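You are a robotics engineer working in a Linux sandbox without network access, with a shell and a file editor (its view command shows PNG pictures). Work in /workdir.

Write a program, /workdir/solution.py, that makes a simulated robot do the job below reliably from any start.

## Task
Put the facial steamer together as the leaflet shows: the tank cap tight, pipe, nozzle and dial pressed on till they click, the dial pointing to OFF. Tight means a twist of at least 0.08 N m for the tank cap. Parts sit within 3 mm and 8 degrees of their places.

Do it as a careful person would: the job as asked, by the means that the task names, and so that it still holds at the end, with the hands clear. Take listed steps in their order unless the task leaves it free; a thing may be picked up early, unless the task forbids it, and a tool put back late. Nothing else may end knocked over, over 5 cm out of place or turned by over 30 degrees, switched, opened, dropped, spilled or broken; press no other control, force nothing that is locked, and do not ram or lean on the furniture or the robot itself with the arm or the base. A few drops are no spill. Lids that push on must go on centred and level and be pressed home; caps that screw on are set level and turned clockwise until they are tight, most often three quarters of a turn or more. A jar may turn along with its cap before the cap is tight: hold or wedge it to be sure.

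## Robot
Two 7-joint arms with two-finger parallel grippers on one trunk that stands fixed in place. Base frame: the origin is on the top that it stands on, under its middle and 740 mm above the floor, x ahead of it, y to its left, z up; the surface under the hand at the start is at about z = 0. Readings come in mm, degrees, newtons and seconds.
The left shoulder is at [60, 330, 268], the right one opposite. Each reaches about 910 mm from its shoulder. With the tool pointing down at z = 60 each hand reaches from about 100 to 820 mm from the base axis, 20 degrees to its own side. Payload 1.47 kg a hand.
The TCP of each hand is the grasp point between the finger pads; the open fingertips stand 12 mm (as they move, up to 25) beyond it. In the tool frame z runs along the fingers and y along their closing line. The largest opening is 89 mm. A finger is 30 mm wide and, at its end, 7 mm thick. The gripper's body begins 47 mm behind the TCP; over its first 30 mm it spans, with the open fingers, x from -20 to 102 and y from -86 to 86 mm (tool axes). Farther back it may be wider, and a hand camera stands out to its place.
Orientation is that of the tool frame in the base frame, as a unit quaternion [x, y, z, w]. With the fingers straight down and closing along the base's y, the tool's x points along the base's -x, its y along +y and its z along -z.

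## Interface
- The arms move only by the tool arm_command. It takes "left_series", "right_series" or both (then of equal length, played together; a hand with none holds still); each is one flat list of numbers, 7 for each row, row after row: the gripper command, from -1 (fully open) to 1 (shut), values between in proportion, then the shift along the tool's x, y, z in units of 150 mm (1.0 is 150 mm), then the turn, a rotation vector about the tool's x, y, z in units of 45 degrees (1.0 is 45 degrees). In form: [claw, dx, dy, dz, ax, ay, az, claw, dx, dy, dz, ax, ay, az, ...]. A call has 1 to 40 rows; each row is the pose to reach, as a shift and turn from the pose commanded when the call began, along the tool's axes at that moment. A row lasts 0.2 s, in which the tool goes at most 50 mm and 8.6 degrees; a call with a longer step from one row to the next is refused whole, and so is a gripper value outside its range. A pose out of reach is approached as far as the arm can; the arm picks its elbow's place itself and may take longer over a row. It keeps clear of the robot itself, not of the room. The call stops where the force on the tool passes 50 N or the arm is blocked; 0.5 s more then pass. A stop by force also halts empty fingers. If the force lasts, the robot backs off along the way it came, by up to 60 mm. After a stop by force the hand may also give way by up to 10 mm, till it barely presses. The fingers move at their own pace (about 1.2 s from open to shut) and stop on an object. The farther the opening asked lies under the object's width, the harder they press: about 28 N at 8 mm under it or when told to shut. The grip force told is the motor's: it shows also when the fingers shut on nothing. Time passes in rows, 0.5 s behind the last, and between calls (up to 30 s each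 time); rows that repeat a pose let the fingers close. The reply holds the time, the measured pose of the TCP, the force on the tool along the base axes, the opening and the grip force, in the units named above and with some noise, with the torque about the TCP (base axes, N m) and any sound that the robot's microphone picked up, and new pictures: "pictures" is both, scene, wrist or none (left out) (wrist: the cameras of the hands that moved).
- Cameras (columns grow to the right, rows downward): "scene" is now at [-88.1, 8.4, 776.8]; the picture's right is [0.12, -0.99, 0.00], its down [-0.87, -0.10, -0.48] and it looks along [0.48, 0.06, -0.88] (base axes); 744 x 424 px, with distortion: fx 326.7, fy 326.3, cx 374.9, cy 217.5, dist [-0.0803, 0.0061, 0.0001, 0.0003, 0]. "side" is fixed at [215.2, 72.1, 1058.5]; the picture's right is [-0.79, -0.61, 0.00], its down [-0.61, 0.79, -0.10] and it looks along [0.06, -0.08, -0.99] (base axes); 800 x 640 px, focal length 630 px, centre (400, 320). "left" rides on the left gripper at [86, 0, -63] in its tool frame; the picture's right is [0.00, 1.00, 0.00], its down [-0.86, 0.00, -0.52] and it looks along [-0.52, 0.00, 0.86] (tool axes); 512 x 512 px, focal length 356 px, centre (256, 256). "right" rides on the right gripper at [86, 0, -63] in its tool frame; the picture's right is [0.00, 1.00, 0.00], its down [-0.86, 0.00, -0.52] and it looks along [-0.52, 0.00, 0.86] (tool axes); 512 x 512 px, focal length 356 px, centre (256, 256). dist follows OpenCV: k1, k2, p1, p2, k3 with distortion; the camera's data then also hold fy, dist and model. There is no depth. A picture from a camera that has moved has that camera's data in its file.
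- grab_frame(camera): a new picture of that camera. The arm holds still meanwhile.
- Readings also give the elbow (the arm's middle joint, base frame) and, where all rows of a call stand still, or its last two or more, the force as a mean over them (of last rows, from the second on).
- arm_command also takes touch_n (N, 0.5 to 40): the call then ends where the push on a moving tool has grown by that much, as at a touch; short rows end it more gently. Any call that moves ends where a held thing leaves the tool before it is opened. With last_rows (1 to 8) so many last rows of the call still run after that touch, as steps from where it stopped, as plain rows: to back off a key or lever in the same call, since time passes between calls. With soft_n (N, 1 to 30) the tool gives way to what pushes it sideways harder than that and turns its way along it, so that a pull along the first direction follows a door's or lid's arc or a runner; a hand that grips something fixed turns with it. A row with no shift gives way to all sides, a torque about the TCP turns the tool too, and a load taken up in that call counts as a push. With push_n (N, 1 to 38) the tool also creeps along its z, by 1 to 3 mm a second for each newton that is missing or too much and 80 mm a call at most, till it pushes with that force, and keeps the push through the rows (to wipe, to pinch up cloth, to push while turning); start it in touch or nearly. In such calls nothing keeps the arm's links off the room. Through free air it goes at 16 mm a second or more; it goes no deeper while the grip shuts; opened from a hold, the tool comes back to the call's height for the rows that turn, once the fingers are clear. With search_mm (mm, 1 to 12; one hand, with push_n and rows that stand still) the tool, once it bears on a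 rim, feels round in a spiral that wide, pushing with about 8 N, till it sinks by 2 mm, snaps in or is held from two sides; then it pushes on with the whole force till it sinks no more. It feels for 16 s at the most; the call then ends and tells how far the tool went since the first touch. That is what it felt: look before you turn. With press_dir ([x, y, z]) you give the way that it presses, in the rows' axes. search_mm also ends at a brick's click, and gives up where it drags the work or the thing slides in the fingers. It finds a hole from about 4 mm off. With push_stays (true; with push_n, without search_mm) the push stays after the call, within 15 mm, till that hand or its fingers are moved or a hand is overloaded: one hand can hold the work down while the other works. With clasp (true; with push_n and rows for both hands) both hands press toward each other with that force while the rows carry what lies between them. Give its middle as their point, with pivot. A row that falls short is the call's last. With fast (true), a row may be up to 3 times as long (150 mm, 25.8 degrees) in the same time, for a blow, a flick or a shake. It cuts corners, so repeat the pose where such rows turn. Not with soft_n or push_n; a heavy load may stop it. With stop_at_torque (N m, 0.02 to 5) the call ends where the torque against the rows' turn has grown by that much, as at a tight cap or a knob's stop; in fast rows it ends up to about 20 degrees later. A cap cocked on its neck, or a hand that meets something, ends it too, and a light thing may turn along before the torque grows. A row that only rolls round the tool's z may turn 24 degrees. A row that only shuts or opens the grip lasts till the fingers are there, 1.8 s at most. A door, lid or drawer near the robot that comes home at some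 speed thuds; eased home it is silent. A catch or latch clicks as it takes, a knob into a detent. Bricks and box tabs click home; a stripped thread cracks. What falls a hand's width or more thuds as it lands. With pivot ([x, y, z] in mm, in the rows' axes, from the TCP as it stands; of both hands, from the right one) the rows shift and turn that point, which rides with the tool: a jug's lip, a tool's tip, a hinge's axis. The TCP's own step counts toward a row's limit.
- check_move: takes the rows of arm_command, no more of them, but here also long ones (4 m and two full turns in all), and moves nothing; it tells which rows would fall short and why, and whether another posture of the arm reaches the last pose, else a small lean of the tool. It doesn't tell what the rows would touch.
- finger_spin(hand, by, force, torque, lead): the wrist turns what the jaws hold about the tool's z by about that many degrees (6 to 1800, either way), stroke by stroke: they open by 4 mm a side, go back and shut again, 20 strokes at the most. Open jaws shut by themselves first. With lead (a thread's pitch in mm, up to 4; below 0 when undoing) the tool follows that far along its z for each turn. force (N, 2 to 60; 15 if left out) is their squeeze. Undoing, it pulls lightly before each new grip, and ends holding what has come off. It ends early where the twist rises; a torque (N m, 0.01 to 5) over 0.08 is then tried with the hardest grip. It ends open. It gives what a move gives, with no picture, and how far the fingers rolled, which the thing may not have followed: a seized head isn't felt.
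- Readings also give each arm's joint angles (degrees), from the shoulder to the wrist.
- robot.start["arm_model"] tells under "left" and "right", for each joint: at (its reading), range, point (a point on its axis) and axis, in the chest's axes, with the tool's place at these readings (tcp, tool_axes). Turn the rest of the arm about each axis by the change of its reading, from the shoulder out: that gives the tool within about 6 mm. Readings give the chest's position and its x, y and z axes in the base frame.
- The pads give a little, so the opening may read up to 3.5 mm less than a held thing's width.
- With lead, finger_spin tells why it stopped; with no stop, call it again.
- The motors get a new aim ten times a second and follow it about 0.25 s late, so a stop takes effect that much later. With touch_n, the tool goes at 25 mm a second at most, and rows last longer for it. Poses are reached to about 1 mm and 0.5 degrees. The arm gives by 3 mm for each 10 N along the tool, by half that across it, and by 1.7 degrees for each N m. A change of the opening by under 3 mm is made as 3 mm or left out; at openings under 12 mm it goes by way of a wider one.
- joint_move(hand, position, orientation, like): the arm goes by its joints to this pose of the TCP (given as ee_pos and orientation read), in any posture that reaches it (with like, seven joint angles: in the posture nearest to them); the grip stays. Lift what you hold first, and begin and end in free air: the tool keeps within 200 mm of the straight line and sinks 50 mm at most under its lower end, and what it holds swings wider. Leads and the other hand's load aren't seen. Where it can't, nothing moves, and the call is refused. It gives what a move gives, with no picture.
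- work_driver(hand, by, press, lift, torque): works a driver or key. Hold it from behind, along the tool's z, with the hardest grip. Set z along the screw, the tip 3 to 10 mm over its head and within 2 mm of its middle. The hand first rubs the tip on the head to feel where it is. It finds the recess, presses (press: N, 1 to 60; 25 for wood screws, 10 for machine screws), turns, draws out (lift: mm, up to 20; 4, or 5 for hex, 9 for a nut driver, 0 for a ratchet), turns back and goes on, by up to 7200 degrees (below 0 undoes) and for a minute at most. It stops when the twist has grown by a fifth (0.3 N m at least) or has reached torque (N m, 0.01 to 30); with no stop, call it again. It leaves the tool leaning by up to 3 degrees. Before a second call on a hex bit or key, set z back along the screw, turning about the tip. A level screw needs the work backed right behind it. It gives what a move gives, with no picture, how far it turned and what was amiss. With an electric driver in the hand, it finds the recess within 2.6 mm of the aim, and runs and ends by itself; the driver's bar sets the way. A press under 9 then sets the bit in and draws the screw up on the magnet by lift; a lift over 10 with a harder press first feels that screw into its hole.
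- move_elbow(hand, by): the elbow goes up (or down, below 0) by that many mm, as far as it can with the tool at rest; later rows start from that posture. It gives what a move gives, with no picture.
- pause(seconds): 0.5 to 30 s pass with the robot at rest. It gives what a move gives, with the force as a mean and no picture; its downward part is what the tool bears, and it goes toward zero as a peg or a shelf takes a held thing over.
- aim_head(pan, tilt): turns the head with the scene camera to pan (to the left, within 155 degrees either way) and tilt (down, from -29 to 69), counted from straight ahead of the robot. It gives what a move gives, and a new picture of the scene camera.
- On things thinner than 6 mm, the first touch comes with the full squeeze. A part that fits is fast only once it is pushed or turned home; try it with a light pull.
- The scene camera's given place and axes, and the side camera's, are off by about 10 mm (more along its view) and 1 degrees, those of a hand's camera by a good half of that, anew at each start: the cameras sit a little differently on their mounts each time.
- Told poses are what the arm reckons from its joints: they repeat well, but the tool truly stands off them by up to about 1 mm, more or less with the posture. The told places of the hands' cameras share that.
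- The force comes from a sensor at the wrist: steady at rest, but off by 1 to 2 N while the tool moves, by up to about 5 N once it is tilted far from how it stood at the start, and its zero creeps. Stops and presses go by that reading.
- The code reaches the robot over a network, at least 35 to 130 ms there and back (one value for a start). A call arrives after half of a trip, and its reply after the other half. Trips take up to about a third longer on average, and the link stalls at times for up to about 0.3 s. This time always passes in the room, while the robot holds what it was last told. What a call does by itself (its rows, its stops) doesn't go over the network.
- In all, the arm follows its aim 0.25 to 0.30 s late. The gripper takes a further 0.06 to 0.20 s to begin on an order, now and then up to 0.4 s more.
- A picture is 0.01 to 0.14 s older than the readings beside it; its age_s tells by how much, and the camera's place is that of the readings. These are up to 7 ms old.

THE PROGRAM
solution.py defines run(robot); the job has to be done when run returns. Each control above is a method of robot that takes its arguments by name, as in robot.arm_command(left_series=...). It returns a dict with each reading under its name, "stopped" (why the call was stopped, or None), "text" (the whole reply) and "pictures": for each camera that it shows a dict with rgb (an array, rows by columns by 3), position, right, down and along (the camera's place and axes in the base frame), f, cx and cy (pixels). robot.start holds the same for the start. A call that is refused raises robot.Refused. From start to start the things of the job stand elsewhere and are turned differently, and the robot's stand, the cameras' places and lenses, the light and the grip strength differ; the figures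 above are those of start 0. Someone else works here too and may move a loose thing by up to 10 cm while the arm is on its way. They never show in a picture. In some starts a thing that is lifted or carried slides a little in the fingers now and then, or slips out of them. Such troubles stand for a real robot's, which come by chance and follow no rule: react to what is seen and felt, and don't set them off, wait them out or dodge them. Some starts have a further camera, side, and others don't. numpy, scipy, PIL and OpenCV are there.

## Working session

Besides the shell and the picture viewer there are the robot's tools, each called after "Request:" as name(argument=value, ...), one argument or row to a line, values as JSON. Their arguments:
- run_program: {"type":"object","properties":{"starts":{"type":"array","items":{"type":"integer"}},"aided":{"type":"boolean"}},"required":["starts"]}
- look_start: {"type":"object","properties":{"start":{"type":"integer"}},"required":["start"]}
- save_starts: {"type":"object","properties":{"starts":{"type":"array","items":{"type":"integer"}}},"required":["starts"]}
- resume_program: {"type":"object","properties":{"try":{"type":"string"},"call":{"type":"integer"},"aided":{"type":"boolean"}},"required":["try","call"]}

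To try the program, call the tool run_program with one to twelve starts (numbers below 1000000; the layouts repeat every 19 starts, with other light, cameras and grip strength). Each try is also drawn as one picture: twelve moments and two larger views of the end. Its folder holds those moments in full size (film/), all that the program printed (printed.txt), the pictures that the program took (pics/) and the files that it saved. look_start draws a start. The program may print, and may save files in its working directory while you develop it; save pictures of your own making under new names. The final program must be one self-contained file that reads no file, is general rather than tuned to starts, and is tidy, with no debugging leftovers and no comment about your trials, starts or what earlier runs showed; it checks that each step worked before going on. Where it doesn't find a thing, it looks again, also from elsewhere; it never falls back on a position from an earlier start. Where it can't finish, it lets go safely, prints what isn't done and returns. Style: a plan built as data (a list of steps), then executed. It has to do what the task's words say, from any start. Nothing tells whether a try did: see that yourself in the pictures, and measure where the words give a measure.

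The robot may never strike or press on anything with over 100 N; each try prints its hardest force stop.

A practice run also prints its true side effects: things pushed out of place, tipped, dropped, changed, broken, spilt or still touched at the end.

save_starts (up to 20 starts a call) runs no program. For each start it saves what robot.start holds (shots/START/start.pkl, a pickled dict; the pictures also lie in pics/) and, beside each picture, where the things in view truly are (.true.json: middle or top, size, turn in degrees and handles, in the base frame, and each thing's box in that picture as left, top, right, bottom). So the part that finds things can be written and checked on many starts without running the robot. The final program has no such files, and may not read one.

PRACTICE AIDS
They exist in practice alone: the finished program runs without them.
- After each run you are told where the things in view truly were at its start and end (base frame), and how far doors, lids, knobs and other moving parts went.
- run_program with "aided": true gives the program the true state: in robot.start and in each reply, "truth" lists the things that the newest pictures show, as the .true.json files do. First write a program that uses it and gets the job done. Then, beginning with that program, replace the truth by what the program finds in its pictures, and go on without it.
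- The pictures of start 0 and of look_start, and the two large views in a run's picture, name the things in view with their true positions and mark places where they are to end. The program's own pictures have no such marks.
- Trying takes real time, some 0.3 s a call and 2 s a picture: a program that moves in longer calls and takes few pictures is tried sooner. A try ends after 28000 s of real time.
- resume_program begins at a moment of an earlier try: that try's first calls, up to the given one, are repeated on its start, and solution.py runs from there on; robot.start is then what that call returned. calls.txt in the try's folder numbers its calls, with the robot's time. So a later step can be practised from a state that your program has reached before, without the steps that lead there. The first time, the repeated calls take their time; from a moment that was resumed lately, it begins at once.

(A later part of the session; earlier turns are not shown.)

```bash
cd /workdir && ls && wc -l src/*.py
```

```text
dev
pics
runs
shots
solution.py
src
src_v1
src_v2
src_v3
src_v4
src_v5
start0
  278 src/a_geom.py
  216 src/b_things.py
  324 src/c_vision.py
  236 src/d_hand.py
  180 src/e_bench.py
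  280 src/f_find.py
  284 src/g_take.py
  248 src/h_mount.py
   82 src/i_plan.py
 2128 total
```

```bash
cd /workdir && cat src/a_geom.py src/b_things.py
```

```text
"""Puts the facial steamer together as its leaflet shows.

The hand cameras find each thing by comparing its edges with a model of it, and touch tells when a part is home.
PLAN, at the end, lists the steps.
"""

import math
from copy import copy
from dataclasses import dataclass
from functools import cache, cached_property
from itertools import compress, islice, product

import cv2
import numpy as np
from scipy.ndimage import map_coordinates
from scipy.optimize import least_squares
from scipy.spatial.transform import Rotation


# ----------------------------------------------------------------------------
# Poses: 4 x 4 matrices, in mm and degrees
# ----------------------------------------------------------------------------

ORIGIN = np.eye(4)
UP = np.array([0.0, 0.0, 1.0])
LEVEL = np.array([1.0, 1.0, 0.0])


def pose(shift=(0, 0, 0), turn=(0, 0, 0)):
    """The pose with this shift and this rotation vector."""
    matrix = np.eye(4)
    matrix[:3, :3] = Rotation.from_rotvec(np.array(turn, float), degrees=True).as_matrix()
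    matrix[:3, 3] = shift
    return matrix


def upright(x, y, z, yaw=0.0):
    return pose((x, y, z), (0, 0, yaw))


def spun(yaw):
    return pose(turn=(0, 0, yaw))


def tipped(angle):
    return pose(turn=(0, angle, 0))


def inverse(matrix):
    return np.linalg.inv(matrix)


def apply(matrix, points):
    return np.asarray(points, float) @ matrix[:3, :3].T + matrix[:3, 3]


def shifted(matrix, shift):
    """The pose moved along the base axes."""
    return pose(shift) @ matrix


def raised(matrix, rise):
    return shifted(matrix, UP * rise)


def turn_of(matrix):
    return Rotation.from_matrix(matrix[:3, :3]).as_rotvec(degrees=True)


def bearing(vector):
    return math.degrees(math.atan2(vector[1], vector[0]))


def heading(angle):
    return np.array([math.cos(math.radians(angle)), math.sin(math.radians(angle)), 0.0])


def wrap(angle):
    return (angle + 180.0) % 360.0 - 180.0


def tilt_of(matrix):
    """How far the pose's z axis leans from straight up."""
    return math.degrees(math.acos(np.clip(matrix[2, 2], -1, 1)))


def stands(matrix):
    return tilt_of(matrix) < 20


def lies(matrix):
    return 20 <= tilt_of(matrix) < 160


def angle_between(a, b):
    return float(np.linalg.norm(turn_of(inverse(a) @ b)))


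def span(a, b):
    """The level distance between two points."""
    return math.hypot(a[0] - b[0], a[1] - b[1])


def gap(a, b):
    """The level distance between two poses."""
    return span(a[:, 3], b[:, 3])


def alike(a, b, shift, turn=360.0):
    return np.linalg.norm((a - b)[:3, 3]) < shift and angle_between(a, b) < turn


def distance(points, start, end):
    """How near the points come to a line between two ends."""
    line = np.subtract(end, start)
    share = np.clip((points - start) @ line / (line @ line), 0, 1)
    return float(np.linalg.norm(points - start - share[:, None] * line, axis=1).min())


def segment(start, end, spacing):
    """Evenly spread points between two points, with the direction at each."""
    length = np.linalg.norm(end - start)
    count = max(1, round(length / spacing))
    share = (np.arange(count)[:, None] + 0.5) / count
    return start + share * (end - start), np.tile((end - start) / length, (count, 1))


def circle(radius, height, spacing):
    """Evenly spread points round a level circle, with the direction at each."""
    angle = np.linspace(0, 2 * math.pi, max(12, round(2 * math.pi * radius / spacing)), endpoint=False)
    cos, sin = np.cos(angle), np.sin(angle)
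    return np.c_[radius * cos, radius * sin, np.full(len(angle), height)], np.c_[-sin, cos, 0 * cos]


def patch(centre, reach, step):
    """A grid of spots on the table round a point."""
    side = step * np.arange(-(reach // step), reach // step + 1)
    offsets = np.stack(np.meshgrid(side, side, 0.0), axis=-1).reshape(-1, 3)
    return offsets[np.linalg.norm(offsets, axis=1) <= reach] + (*centre[:2], 0)


# ----------------------------------------------------------------------------
# Solids. A model, or a scene, is a list of solids, each with its pose.
# ----------------------------------------------------------------------------

class Turned:
    """A solid of revolution about its z axis, from a list of (radius, height) corners.

    trust tells how well its edges in a picture agree with these measures; a smooth one shows only its silhouette.
    """

    def __init__(self, corners, tint, trust=1.0, smooth=False):
        self.corners, self.tint, self.trust, self.smooth = np.array(corners, float), tint, trust, smooth

    def hit(self, eye, rays):
        """For each ray, the depth of the first face that it meets."""
        (r0, z0), (r1, z1) = self.corners[:-1].T, self.corners[1:].T
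        flat = z0 == z1
        rise = np.where(flat, 1.0, z1 - z0)
        slope = (r1 - r0) / rise
        dx, dy, dz = (rays[:, [k]] for k in range(3))
        start, growth = r0 + slope * (eye[2] - z0), slope * dz
        a = dx * dx + dy * dy - growth * growth
        b = eye[0] * dx + eye[1] * dy - start * growth
        c = eye[0] ** 2 + eye[1] ** 2 - start * start
        with np.errstate(invalid="ignore", divide="ignore"):
            root = np.sqrt(b * b - a * c)
            depth = np.full(a.shape, np.inf)
            for t in ((-b - root) / a, (-b + root) / a):
                share = (eye[2] + t * dz - z0) / rise
                depth = np.where((share >= 0) & (share <= 1) & (t > 0) & (t < depth), t, depth)
            t = (z0 - eye[2]) / dz
            radius = np.hypot(eye[0] + t * dx, eye[1] + t * dy)
            on_ring = (radius >= np.minimum(r0, r1)) & (radius <= np.maximum(r0, r1)) & (t > 0)
        return np.where(flat, np.where(on_ring, t, np.inf), depth).min(axis=1)

    def lines(self, eye, spacing):
        """Points and directions along the rims and along the flanks as seen from the eye."""
        pieces = [circle(radius, height, spacing) for radius, height in self.corners if radius > 0]
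        for (r0, z0), (r1, z1) in zip(self.corners, self.corners[1:]):
            if z0 == z1:
                continue
            cosine = (r0 + (r1 - r0) / (z1 - z0) * (eye[2] - z0)) / max(math.hypot(*eye[:2]), 1e-6)
            if abs(cosine) < 1:
                for sign in (-1, 1):
                    out = heading(bearing(eye) + sign * math.degrees(math.acos(cosine)))
                    pieces.append(segment(out * r0 + UP * z0, out * r1 + UP * z1, spacing))
        return map(np.vstack, zip(*pieces))

    def skin(self, spacing):
        """Points spread over the faces."""
        profile = [segment(a, b, spacing)[0] for a, b in zip(self.corners, self.corners[1:])]
        return np.vstack([circle(*corner, spacing)[0] for corner in np.vstack([self.corners, *profile])])


class Box:
    """A block between two opposite corners."""
    smooth = False

    def __init__(self, low, high, tint="", trust=0.0):
        self.low, self.high = np.minimum(low, high).astype(float), np.maximum(low, high).astype(float)
        self.tint, self.trust = tint, trust

    def hit(self, eye, rays):
        with np.errstate(invalid="ignore", divide="ignore"):
            t0, t1 = (self.low - eye) / rays, (self.high - eye) / rays
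        near, far = np.minimum(t0, t1).max(axis=1), np.maximum(t0, t1).min(axis=1)
        return np.where((near <= far) & (near > 0), near, np.inf)

    def lines(self, eye, spacing):
        corners = [np.where(np.array([k & 1, k & 2, k & 4]) > 0, self.high, self.low) for k in range(8)]
        pieces = [segment(corners[k], corners[k | bit], spacing)
                  for k in range(8) for bit in (1, 2, 4) if not k & bit]
        return map(np.vstack, zip(*pieces))

    def skin(self, spacing):
        axes = [np.linspace(a, b, math.ceil((b - a) / spacing) + 1) for a, b in zip(self.low, self.high)]
        points = np.stack(np.meshgrid(*axes), axis=-1).reshape(-1, 3)
        return points[((points == self.low) | (points == self.high)).any(axis=1)]

    def contains(self, points):
        return self.outside(points) < 0

    def outside(self, points):
        """How far each point is beyond the face that it is farthest beyond; below zero inside."""
        return np.maximum(self.low - points, points - self.high).max(axis=1)


def turned(corners, tint, place=ORIGIN, **looks):
    return [(Turned(corners, tint, **looks), place)]


def block(low, high, **looks):
    return [(Box(low, high, **looks), ORIGIN)]


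def placed(model, where):
    return [(solid, where @ place) for solid, place in model]


def skin_of(model, spacing):
    return np.vstack([apply(place, solid.skin(spacing)) for solid, place in model])


def cast(scene, eye, rays):
    """For each ray, the depth and the tint of what it meets first in the scene."""
    depth, tint = np.full(len(rays), np.inf), np.full(len(rays), "", dtype="U8")
    for solid, where in scene:
        back = inverse(where)
        found = solid.hit(apply(back, eye), rays @ back[:3, :3].T)
        nearer = found < depth
        depth[nearer], tint[nearer] = found[nearer], solid.tint
    return depth, tint


class Relief:
    """The heights of a scene, to tell how much room a hand has on its way down."""
    CELL, MARGINS, SKY = 2.0, 6, 1e5
    CORNER, CELLS = np.array([-200.0, -900.0]), np.array([500, 900])

    def __init__(self, scene):
        heights = np.zeros(self.CELLS, np.float32)
        for solid, where in scene:
            covered = self.cells(apply(where, solid.skin(10)))
            window = np.mgrid[tuple(map(slice, covered.min(axis=0) - 1, covered.max(axis=0) + 2))].reshape(2, -1)
            eye = np.r_[where[:2, 3], self.SKY]
            rays = np.c_[(self.CORNER + self.CELL * window.T - eye[:2]) / self.SKY, -np.ones(window.shape[1])]
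            np.maximum.at(heights, tuple(window), self.SKY - cast([(solid, where)], eye, rays)[0])
        self.widened = [cv2.dilate(heights, cv2.getStructuringElement(cv2.MORPH_ELLIPSE, (2 * k + 3,) * 2))
                        for k in range(self.MARGINS)]

    def cells(self, points):
        return np.clip(np.round((points[:, :2] - self.CORNER) / self.CELL), 1, self.CELLS - 2).astype(int)

    def room(self, points):
        """How far the points could stray sideways and still be above everything."""
        cells = tuple(self.cells(points).T)
        return self.CELL * sum((points[:, 2] > heights[cells] + 1).all() for heights in self.widened)


# ----------------------------------------------------------------------------
# The things of the job. Each has its origin under its middle, on its own axis.
# ----------------------------------------------------------------------------

@dataclass(frozen=True, eq=False)
class Thing:
    name: str
    model: list
    radius: float           # of the circle round its footprint
    height: float
    period: float = 0.0     # the turn after which it looks the same; 0 for a round thing
    grain: float = 1.5      # how finely a picture has to be scanned for it
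    width: float = 0.0      # between the fingers
    flank: tuple = ()       # the heights between which it is that wide
    grip: float = 0.0       # the height of the fingertips on it when it is set on
    yaws: tuple = tuple(range(0, 360, 15))  # of the hand on it
    hollow: float = 0.0     # the opening with which the fingertips press on its top
    falls: tuple = ((90, 0), (180, 0))      # tilt and roll of the ways it can rest after a fall, on its side first
    reversible: bool = False                # whether its ends are alike

    @cached_property
    def skin(self):
        return skin_of(self.model, 3.0)

    @property
    def tints(self):
        return {solid.tint for solid, _ in self.model}

    @property
    def middle(self):
        return UP * self.height / 2

    def top(self, where):
        return apply(where, self.skin)[:, 2].max()

    def upended(self, where):
        return where @ pose(2 * self.middle, (180, 0, 0))

    def resting(self, tilt=0.0, roll=0.0):
        """Its pose on a floor at height zero, with its middle over the origin."""
        rest = tipped(tilt) @ pose(-self.middle, (0, 0, roll))
        return raised(rest, -apply(rest, self.skin)[:, 2].min())


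def ring(outer, inner, low, high, tint, at, bevel=2.0):
    return turned([(outer, low), (outer, high), (inner + bevel, high), (inner, high - bevel), (inner, low)],
                  tint, pose(at))


def peg(radius, height, tint):
    return turned([(0, 0), (radius - 1, 0), (radius, 1), (radius, height - 1), (radius - 1, height), (0, height)], tint)


TRAY_FLOOR = 4.0
DECK = 45.0
WELL, SOCKET, SHAFT = (-42, 22, 0), (44, 22, 0), (0, -37, 0)

TRAY = Thing("tray", block((-119, -89, 2), (119, 89, 13), tint="grey", trust=0.2), 150, 14, period=180, grain=8)
TRAY_SOLIDS = block((-120, -90, 0), (120, 90, TRAY_FLOOR)) + [wall for side in (-1, 1) for wall in (
    block((-120, side * 85, 0), (120, side * 90, 14)) + block((side * 115, -90, 0), (side * 120, 90, 14)))]
BODY = Thing("body",
             block((-85, -62.5, 0), (85, 62.5, DECK), tint="white", trust=0.1)
             + ring(31.5, 26.4, DECK, 63, "pink", WELL)
             + ring(11.5, 8.3, DECK, 53, "dark", WELL, bevel=1.5)
             + ring(21, 15.3, DECK, 62, "pink", SOCKET)
             + turned([(3, DECK), (3, 56), (0, 56)], "white", pose(SHAFT), trust=0.3),
             106, 63, period=360, grain=3)
LEAFLET = Thing("leaflet", placed(block((-210, 0, 0), (210, 2, 297), tint="white", trust=0.1),
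                                  pose((0, -92, 0), (-27, 0, 0))), 230, 265, period=360, grain=10)
FILTER = Thing("filter", peg(8, 30, "dark"),
               8, 30, width=16, flank=(2, 28), grip=19.5, falls=((90, 0),), reversible=True)
TANK = Thing("tank",
             turned([(12, 0), (26, 0), (26, 76), (14, 85), (14, 96.8), (13, 98), (0, 98)], "blue"),
             26, 98, grain=2, width=52, flank=(5, 72), grip=50, falls=((90, 0),))
CAP = Thing("cap",
            turned([(0, 14), (14.5, 14), (14.5, 0), (18, 0), (18, 16), (17, 17), (0, 17)], "white"),
            18, 17, width=36, flank=(1, 16), grip=5.5)
PIPE = Thing("pipe",
             turned([(10, 0), (15, 0), (15, 99), (14, 100), (11.5, 100), (10, 98.5), (10, 0)], "white")
             + turned([(15, 82), (20, 82), (20, 86), (15, 86)], "pink"),
             20, 100, grain=2, width=30, flank=(5, 78), grip=87, hollow=14, falls=((86.5, 0), (180, 0)))
BASKET = Thing("basket",
               turned([(0, 0), (8.8, 0), (9.8, 1), (9.8, 18.2), (14.5, 18.2), (14.5, 28), (7.6, 28), (6, 26.4), (6, 3),
                       (0, 3)], "green"),
               14.5, 28, width=29, flank=(18, 28), grip=19.5, falls=((75, 0), (180, 0)))
WICK = Thing("wick", peg(5.8, 37, "yellow"),
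             6, 37, width=12, flank=(2, 35), grip=26.5, falls=((90, 0),), reversible=True)
NOZZLE = Thing("nozzle",
               turned([(15.3, 0), (20, 0), (20, 50.3), (18.5, 56.5), (14.1, 62), (7.5, 65.5), (0, 66.5)], "pink",
                      smooth=True)
               + turned([(10.9, 0), (14.6, 34.8), (0, 34.8)], "pink", pose((0, 0, 47.5), (68, 0, 0))),
               20, 66, period=360, grain=2, width=40, flank=(2, 50), grip=25, yaws=(90, 270),
               falls=((90, 10), (90, 170)))
DIAL = Thing("dial",
             turned([(0, 11), (3.3, 11), (3.3, 0), (12, 0), (12, 16), (11, 17), (0, 17)], "pink"),
             12, 17, width=24, flank=(1, 16), grip=3, yaws=tuple(np.arange(0, 360, 7.5)))
PARTS = [TANK, NOZZLE, PIPE, BASKET, DIAL, WICK, FILTER, CAP]  # the most telling looks first


LEANS = (0, -8, 8, -15, 15, -22, 22, -30, 30, -38, 38, -46, 46, -54, 54)
STROKE = 125.0  # the wrist's angle at either end of a stroke on the cap


@dataclass(frozen=True)
class Seat:
    """Where a part belongs on the body."""
    spot: tuple
    foot: float             # the height of its underside when it is home
    mouth: float            # the height at which it begins to enter
    onto: tuple = ()        # the parts that it goes on, in or over
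    push: float = 8.0       # the push with which it is set on
    clicks: bool = False
    aimed: bool = False     # whether it has to point the way that the body does
    leans: tuple = LEANS    # those that the hand may have when it sets the part on
    wrist: float = 0.0      # the angle that the wrist had best have then

    def pose(self, foot=None):
        return upright(*self.spot[:2], self.foot if foot is None else foot)


SEATS = {
    FILTER: Seat(WELL, 45, 53, push=14),
    TANK: Seat(WELL, 45, 63, (FILTER,)),
    CAP: Seat(WELL, 130, 143, (TANK,), leans=(0,), wrist=STROKE),
    PIPE: Seat(SOCKET, 45, 62, clicks=True),
    BASKET: Seat(SOCKET, 127, 145, (PIPE,)),
    WICK: Seat(SOCKET, 130, 155, (PIPE, BASKET)),
    NOZZLE: Seat(SOCKET, 131, 145, (PIPE, BASKET, WICK), push=14, clicks=True, aimed=True),
    DIAL: Seat(SHAFT, 45, 54, clicks=True, aimed=True),
}


# ----------------------------------------------------------------------------
# The gripper, in the tool frame, and its poses on a part, in the part's frame.
# A hand that leans by more than zero has its camera on the upper side.
# ----------------------------------------------------------------------------

FULL_OPENING = 88.8
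FINGER_ROOM = 13.0          # how much wider than a part the fingers open to take it
TIGHT_ROOM = 4.0            # or to take it out of a corner
RELEASE = 9.0               # or to let it go
SQUEEZE = 10.0              # how much narrower than a part they are told to shut
PAD_HALF_WIDTH, PAD_LENGTH = 15.0, 30.0
HAND_BODY = (block((-27, -52, -44), (27, 52, -80))
             + block((-38, -54, -80), (38, 54, -200))
             + block((-56, -18, -82), (-38, 18, -118))
             + block((-50, -50, -200), (50, 50, -295))
             + block((70, -24, -56), (108, 24, -100))
             + block((38, -15, -95), (100, 15, -130)))


def fingertip(opening):
    """How far the fingertips stand beyond the TCP."""
    return float(np.interp(opening, (0, 12, 24, 36, 52, 70, 89), (24.4, 25.3, 25.2, 24.6, 22.7, 18.5, 12.3)))


def lowest_fingertip(tool, opening):
    """The height of the fingertips' lower end with the tool at this pose."""
    return apply(tool, [(side * PAD_HALF_WIDTH, 0, fingertip(opening)) for side in (-1, 1)])[:, 2].min()


def fingers(opening):
    tip, inner, half = fingertip(opening), opening / 2, PAD_HALF_WIDTH
    return [box for side in (-1, 1) for box in (
        block((-half, side * inner, tip), (half, side * (inner + 7), tip - 12))
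        + block((-half, side * inner, tip - 12), (half, side * (inner + 13), tip - 55))
        + block((-11, side * (inner + 5), tip - 30), (11, side * (inner + 30), tip - 55))
        + block((-11, side * inner, tip - 55), (11, side * (0.7 * inner + 54), tip - 100)))]


@cache
def hand_skin(opening):
    return np.vstack([skin_of(fingers(opening), 4.0), skin_of(HAND_BODY, 9.0)])


def touching(height, yaw, lean, opening, aside):
    """The lower end of the fingertips at this height, and this far to the side of the part's axis."""
    side = 1 if lean >= 0 else -1
    return (spun(yaw) @ pose((side * aside, 0, height)) @ tipped(180 + lean)
            @ pose((side * PAD_HALF_WIDTH, 0, -fingertip(opening))))


def straddling(height, yaw, lean, opening):
    """The pads on either side of the axis. The more the hand leans, the nearer the axis is to their corner."""
    aside = min(PAD_HALF_WIDTH, 3 / max(abs(math.tan(math.radians(lean))), 0.01))
    return touching(height, yaw, lean, opening, aside)


def gripping(part, yaw, lean):
    """The grip with which a part is set on."""
    return straddling(part.grip, yaw, lean, part.width)


def pressing(part, yaw, lean):
    """The fingertips on the middle of a part's top."""
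    return touching(part.height, yaw, lean, part.hollow, 1.5 if lean else PAD_HALF_WIDTH)


def fits(part, grip):
    """Whether no more of a part than its flank is in the hand's way."""
    skin = apply(inverse(grip), part.skin)
    return not any(box.contains(skin).any() for box, _ in fingers(part.width + 2) + HAND_BODY)


def purchase(part, grip):
    """The length of a part's flank that lies between the pads."""
    tip = fingertip(part.width)
    pads = Box((-PAD_HALF_WIDTH, -1, tip), (PAD_HALF_WIDTH, 1, tip - PAD_LENGTH))
    return int(pads.contains(apply(inverse(grip), UP * np.arange(*part.flank)[:, None])).sum())


def off_floor(grip, opening, rest, clearance):
    """The grip, drawn back so far that the fingertips clear the floor on which the part has this rest."""
    return inverse(rest) @ raised(rest @ grip, max(clearance - lowest_fingertip(rest @ grip, opening), 0))
```

```bash
cd /workdir && cat src/c_vision.py
```

```text
# ----------------------------------------------------------------------------
# Seeing: a thing's edges are projected into a picture and compared with it
# ----------------------------------------------------------------------------

CHANNELS = np.array([(0.33, 0.33, 0.33), (1.5, -2.1, 0.6), (0.3, 0.9, -1.2)], np.float32)  # light, red, yellow
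HUES = {"yellow": (0, 0, 1), "green": (0, -1, 0), "blue": (0, -0.5, -0.85), "pink": (0, 1, 0),
        "dark": (-1, 0, 0), "grey": (0, 0, -1)}     # how the channels differ from those of what is round it
SHADES = {"yellow": (0.09, 0.94), "green": (-0.86, 0.29), "blue": (-0.22, -0.52), "pink": (0.47, 0.08),
          "dark": (0, 0), "white": (0, 0)}          # red and yellow as shares of the light
CLEAR_EDGE = 0.035  # the change per pixel, as a share of the brightness
NOISE_FLOOR = 100   # the least brightness that counts, in units of the picture's noise
SHADE = 0.7         # of the picture's usual brightness; below it, a dark thing may be lighter than what is round it
DIRECTIONS = 16
SCAN_POINTS = 70


def told_camera(picture):
    camera = np.eye(4)
    camera[:3, :3] = Rotation.from_matrix(np.c_[picture["right"], picture["down"], picture["along"]]).as_matrix()
    camera[:3, 3] = picture["position"]
    return camera


class View:
    """A picture without distortion or colour cast, the pose of its camera, and the scene of the hand that bears it."""

    def __init__(self, picture, camera, white=1.0, own=()):
        self.camera, self.eye, self.own = camera, camera[:3, 3], list(own)
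        self.focal = np.array([picture["f"], picture.get("fy", picture["f"])])
        self.centre = np.array([picture["cx"], picture["cy"]]) - 0.5
        rgb = (np.asarray(picture["rgb"]) / white).astype(np.float32)
        if "dist" in picture:
            lens = np.eye(3)
            lens[:2] = np.c_[np.diag(self.focal), self.centre]
            rgb = cv2.undistort(rgb, lens, np.asarray(picture["dist"], float))
        self.colours = cv2.GaussianBlur(rgb @ CHANNELS.T, (0, 0), 0.6)
        self.size = np.array(rgb.shape[1::-1])
        red = self.colours[..., 1]
        self.shade = SHADE * float(np.median(self.colours[..., 0]))
        self.noise = float(np.median(np.abs(red - cv2.GaussianBlur(red, (0, 0), 1.5))))

    def depth(self, points):
        return (points - self.eye) @ self.camera[:3, 2]

    def scale(self, point):
        """The size of a pixel at this point."""
        return max(float(self.depth(point)), 60.0) / self.focal[0]

    def project(self, points):
        local = (points - self.eye) @ self.camera[:3, :3]
        return local[..., :2] / np.maximum(local[..., 2:], 1.0) * self.focal + self.centre

    def rays(self, pixels):
        return np.c_[(pixels - self.centre) / self.focal, np.ones(len(pixels))] @ self.camera[:3, :3].T

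    def shows(self, pixels, margin=4):
        return ((pixels >= margin) & (pixels < self.size - margin)).all(axis=-1)

    def sample(self, pixels):
        at = [pixels[..., 1], pixels[..., 0]]
        return np.stack([map_coordinates(self.colours[..., k], at, order=1, mode="nearest") for k in range(3)], -1)

    def colour(self, points):
        """The usual colour in each group of points."""
        return np.median(self.sample(self.project(points)), axis=-2)

    def tinted(self, points, tints):
        """Whether each group of points has one of these tints."""
        colour = self.colour(points)
        shade = colour[..., 1:] / (colour[..., :1] + 5)
        return np.any([np.linalg.norm(shade - SHADES[tint], axis=-1) < 0.25 + 0.35 * math.hypot(*SHADES[tint])
                       for tint in tints], axis=0)


@dataclass
class Outline:
    """The edges of a thing that a view should show."""
    points: np.ndarray      # in the thing's frame
    normals: np.ndarray     # in the picture, away from the side that has the hue
    hues: np.ndarray        # the colour that falls off along the normal; zero where it is not known
    rim: np.ndarray         # whether the edge parts two solids, or one from the background
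    trust: np.ndarray
    shown: float            # the share of its edges that are neither hidden nor outside the picture


def outline(view, model, where, others=(), spacing=4.0):
    """The outline of a model at a pose, behind the other things of a scene, with a point every few pixels."""
    scene, step = placed(model, where), spacing * view.scale(where[:3, 3])
    others = [item for item in others if all(item[0] is not solid for solid, _ in model)]
    pieces = []
    for solid, frame in scene:
        along, direction = solid.lines(apply(inverse(frame), view.eye), step)
        pieces.append((apply(frame, along), apply(frame, along + 0.1 * direction),
                       np.full(len(along), solid.trust), np.full(len(along), solid.smooth)))
    points, ahead, trust, smooth = map(np.concatenate, zip(*pieces))
    pixels, depth = view.project(points), view.depth(points)
    normals = (view.project(ahead) - pixels)[:, ::-1] * (1, -1)
    normals /= np.linalg.norm(normals, axis=1, keepdims=True) + 1e-9
    depths, tints = (found.reshape(3, -1) for found in
                     cast(scene, view.eye, view.rays(np.vstack([pixels, pixels - normals, pixels + normals]))))
    rim, hues, flip = tints[1] != tints[2], np.zeros((len(points), 3)), np.zeros(len(points), bool)
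    facing = (depths[0] > depth - 1.0) & (rim | ~smooth)
    keep = facing & view.shows(pixels) & (cast(others, view.eye, view.rays(pixels))[0] > depth - 1.0)
    for tint, hue in reversed(HUES.items()):
        tinted = rim & (tints[1:] == tint).any(axis=0)
        hues[tinted], flip[tinted] = hue, tints[2, tinted] == tint
    normals[flip] *= -1
    return Outline(apply(inverse(where), points[keep]), normals[keep], hues[keep], rim[keep], trust[keep],
                   keep.sum() / max(facing.sum(), 1))


def edge_strength(fall, hues):
    """How strongly a fall of colour across an edge speaks for it."""
    plain = np.linalg.norm(fall, axis=-1)
    return np.where(hues.any(axis=-1), np.maximum(0.15 * plain + (fall * hues).sum(axis=-1), 0), plain)


def find_edges(view, shape, where, reach):
    """For each point of an outline, how far along its normal the picture has an edge, and how clear it is."""
    pixels = view.project(apply(where, shape.points))
    steps = np.arange(-reach - 1.5, reach + 1.6, 0.5)
    across = pixels[:, None] + steps[:, None] * shape.normals[:, None]
    along = shape.normals[:, None, ::-1] * (1, -1)
    profile = sum(view.sample(across + shift * along) for shift in (-1.2, 0, 1.2)) / 3
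    light = np.maximum(profile[..., :1].mean(axis=1, keepdims=True) + 20, NOISE_FLOOR * view.noise)
    fall = (profile[:, :-4] - profile[:, 4:]) / (2 * light)
    beyond = profile[:, -3:].mean(axis=1, keepdims=True)
    fall[..., 1:] -= fall[..., :1] * beyond[..., 1:] / (beyond[..., :1] + 5)  # a shadow changes no hue
    hues = shape.hues[:, None].copy()
    hues[..., 0] *= profile[..., 0].max(axis=1, keepdims=True) > view.shade
    strength = edge_strength(fall, hues)
    before, middle, after = strength[:, :-2], strength[:, 1:-1], strength[:, 2:]
    peaks = np.where((middle >= before) & (middle > after), middle, 0)
    pick = np.arange(len(pixels)), (peaks * np.exp(-(steps[3:-3] / reach) ** 2)).argmax(axis=1)
    bend = np.minimum(before[pick] - 2 * middle[pick] + after[pick], -1e-9)
    offsets = steps[3:-3][pick[1]] + np.clip(0.25 * (before[pick] - after[pick]) / bend, -0.25, 0.25)
    return offsets, np.tanh(peaks[pick] / CLEAR_EDGE) ** 2


class Match:
    """The edges that one view shows of a thing, as lines on which the points of its outline should lie."""

    def __init__(self, view, model, where, others=(), reach=3.0):
        self.view, self.shape = view, outline(view, model, where, [*others, *view.own])
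        offsets, clearness = find_edges(view, self.shape, where, reach)
        self.lines = self.across(where) + offsets
        self.counts = self.shape.trust * np.where(self.shape.rim, 1.0, 0.5)
        self.weights = clearness * self.counts
        self.hits = clearness * (np.abs(offsets) < 0.7 + 0.3 / self.shape.trust / view.scale(where[:3, 3]))

    def across(self, where):
        return (self.view.project(apply(where, self.shape.points)) * self.shape.normals).sum(axis=1)

    def misfit(self, where, scatter):
        """Residuals in units of their scatter, with the far ones played down."""
        error = (self.across(where) - self.lines) / scatter
        return np.sqrt(self.weights * np.log1p(error ** 2)) * np.sign(error)

    def clearness(self):
        """The share of the outline that has a clear edge anywhere within reach."""
        return float(self.weights.sum() / (self.counts.sum() + 1e-6))

    def support(self):
        """The share of the outline, and of its rim above all, that has a clear edge close by."""
        counts = self.shape.trust * np.where(self.shape.rim, 1.0, 0.15)
        return float(counts @ self.hits / (counts.sum() + 1e-6))

    def evidence(self):
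        """Grows with each edge that is found and falls with each that is not; tells look-alikes apart."""
        return float(self.shape.trust @ (self.hits - 0.4))


@dataclass
class Sighting:
    pose: np.ndarray
    support: float
    shown: float
    evidence: float


def nudged(where, change):
    """The pose after a shift and a turn about its origin, both along the base axes."""
    return pose(where[:3, 3] + change[:3], change[3:]) @ pose(-where[:3, 3]) @ where


def refine(views, model, guess, others, slack, reach=4.0, axes=ORIGIN):
    """The pose near guess that fits the views best; slack tells how unsure it is along and about each of the axes."""
    slack = np.array(slack, float)
    spread = (np.kron(np.eye(2), axes[:3, :3]) * slack)[:, slack > 0]
    change, where = np.zeros(spread.shape[1]), guess

    def residuals(trial, matches, scatter):
        moved = nudged(guess, spread @ trial)
        return np.concatenate([match.misfit(moved, scatter) for match in matches] + [trial])

    for pixels in (reach, reach, (reach + 2) / 2, 2.0):
        matches = [Match(view, model, where, others, pixels) for view in views]
        change = least_squares(residuals, change, args=(matches, pixels / 4), max_nfev=8).x
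        where = nudged(guess, spread @ change)
    matches = [Match(view, model, where, others) for view in views]
    shown = np.array([match.shape.shown for match in matches])
    support = shown @ [match.support() for match in matches] / (shown.sum() + 1e-6)
    return Sighting(where, float(support), float(shown.max()), sum(match.evidence() for match in matches))


class EdgeMaps:
    """A shrunken picture's answer to edges of each direction and hue that lie within a pixel of each place."""

    def __init__(self, view, shrink):
        self.view, self.shrink = view, shrink
        small = cv2.resize(view.colours, None, fx=1 / shrink, fy=1 / shrink, interpolation=cv2.INTER_AREA)
        light = np.maximum(small[..., :1], 0) + 20
        relative = np.dstack([np.log(light), small[..., 1:] / light])
        self.slopes = [cv2.Sobel(relative, cv2.CV_32F, *order, scale=1 / 8) for order in ((1, 0), (0, 1))]
        self.maps = {}

    def answer(self, hue, direction):
        if (hue, direction) not in self.maps:
            cos, sin, _ = heading(direction * 360 / DIRECTIONS).astype(np.float32)
            (x, y), colour = self.slopes, np.array(hue, np.float32)
            along = sin * x - cos * y
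            strength = (edge_strength(-cos * x - sin * y, colour)
                        - (edge_strength(along, colour) + edge_strength(-along, colour)) / 2)
            answer = cv2.dilate(np.tanh(np.maximum(strength, 0) / (2 * CLEAR_EDGE)), np.ones((3, 3)))
            self.maps[hue, direction] = np.pad(answer, 1)
        return self.maps[hue, direction]

    def score(self, shape, rest, spots):
        """The mean answer to a sample of the outline's points, with the thing on each of the spots."""
        counts = np.cumsum(np.sqrt(shape.trust) * np.where(shape.rim, 1.0, 0.3))
        sample = np.searchsorted(counts, (np.arange(SCAN_POINTS) + 0.5) / SCAN_POINTS * counts[-1])
        limit = np.array(self.slopes[0].shape[1::-1]) + 1
        pixels = self.view.project(apply(rest, shape.points[sample])[:, None] + spots)
        cells = np.clip((pixels + 0.5) / self.shrink + 1, 0, limit).astype(int)
        total = sum(self.answer(tuple(hue), round(bearing(normal) * DIRECTIONS / 360) % DIRECTIONS)[at[:, 1], at[:, 0]]
                    for at, normal, hue in zip(cells, shape.normals[sample], shape.hues[sample]))
        return total / SCAN_POINTS * shape.shown


def turns(rest, sweep, step, arm):
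    """A rest turned through a sweep of yaws, so finely that a point at arm's length moves by little over a step."""
    count = max(1, math.ceil(sweep / math.degrees(1.5 * step / arm)))
    return [spun(sweep * ((k + 0.5) / count - 0.5)) @ rest for k in range(count)]


def scan(view, thing, rests, spots, step, count=3):
    """The few likeliest poses of a thing that has one of the rests on one of the spots."""
    spots = spots[view.shows(view.project(spots)) & (view.depth(spots) > 60)]
    if not len(spots):
        return []
    scale = view.scale(np.median(spots, axis=0))
    maps = EdgeMaps(view, max(1.0, step / scale / 2))
    spacing = max(3.0, (thing.radius + thing.height / 3) / scale / 6)
    tiles = np.unique(spots[:, :2] // (0.3 * scale * view.focal[0]), axis=0, return_inverse=True)[1].ravel()
    scores = np.zeros((len(rests), len(spots)))
    for tile, (row, rest) in product(range(tiles.max() + 1), enumerate(rests)):
        members = tiles == tile
        shape = outline(view, thing.model, shifted(rest, spots[members].mean(axis=0)), spacing=spacing)
        if shape.shown > 0.4:
            scores[row, members] = maps.score(shape, rest, spots[members])
    found = []
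    while len(found) < count and scores.max() > 0.25:
        row, column = np.unravel_index(scores.argmax(), scores.shape)
        found.append(shifted(rests[row], spots[column]))
        similar = [alike(rests[row], rest, math.inf, 40) for rest in rests]
        scores[np.ix_(similar, np.linalg.norm(spots - spots[column], axis=1) < 4 * step)] = 0
    return found


def solve_mount(shots, mount):
    """Where a camera sits on its wrist, from views of the body at rest.

    Each shot holds a view, the wrist's pose and the body's pose as that view alone gave it.
    Returns the mount, the body's pose and the least support that any view gives them.
    """
    spread = np.array([8, 8, 8, 0.8, 0.8, 0.8, 50, 50, 20])
    views, wrists, poses = zip(*shots)
    last = poses[-1]

    def unpack(change):
        x, y, yaw = (change * spread)[6:]
        return (mount @ pose(*(change * spread)[:6].reshape(2, 3)),
                upright(last[0, 3] + x, last[1, 3] + y, 0, bearing(last[:, 0]) + yaw))

    def seen_as(change):
        seat, body = unpack(change)
        return [view.camera @ inverse(wrist @ seat) @ body for view, wrist in zip(views, wrists)]

    def residuals(change, matches, scatter):
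        return np.concatenate([m.misfit(where, scatter) for m, where in zip(matches, seen_as(change))] + [change])

    change = np.zeros(len(spread))
    for pixels, scatter in ((3, 8.0), (4, 1.0), (2, 0.5), (2, 0.4)):
        matches = [Match(view, BODY.model, where, reach=pixels) for view, where in zip(views, poses)]
        change = least_squares(residuals, change, args=(matches, scatter), max_nfev=15).x
        poses = seen_as(change)
    return (*unpack(change), min(Match(view, BODY.model, where).support() for view, where in zip(views, poses)))


def read_mark(view, dial):
    """The dial's pose, turned so that the dark line on its top lies along its -x; None if the line is not plain."""
    top = dial @ pose(UP * DIAL.height)
    rim = apply(top, circle(DIAL.radius - 2, 0, 4)[0])
    rays = rim - view.eye
    steep = -rays[:, 2] > 0.5 * np.linalg.norm(rays, axis=1)
    if not (steep & view.shows(view.project(rim)) & (cast(view.own, view.eye, rays)[0] > 0.99)).all():
        return None

    def levels(frame, points):
        return np.log(np.maximum(view.sample(view.project(apply(frame, points))) @ (1.0, 0.4, 0.0), 0) + 10)

    angles, radii, offsets = np.arange(0, 360, 2.0), np.arange(2.5, 9.6, 0.5), np.arange(-3, 3.1, 0.25)
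    round_top = levels(top, [[-heading(angle) * radius for radius in radii[3:]] for angle in angles]).mean(axis=1)
    dip = np.minimum(np.roll(round_top, 14), np.roll(round_top, -14)) - round_top
    if dip.max() < 0.12:
        return None
    yaw = angles[dip.argmax()]
    strip = levels(top @ spun(yaw), [[(-radius, -offset, 0) for offset in offsets] for radius in radii])
    dark = np.linspace(strip[:, 0], strip[:, -1], len(offsets)).T - strip
    weights = np.maximum(dark - dark.max(axis=1, keepdims=True) / 3, 1e-6)
    slope = np.polyfit(radii, weights @ offsets / weights.sum(axis=1), 1)[0]
    return dial @ spun(yaw + math.degrees(math.atan(slope)))
```

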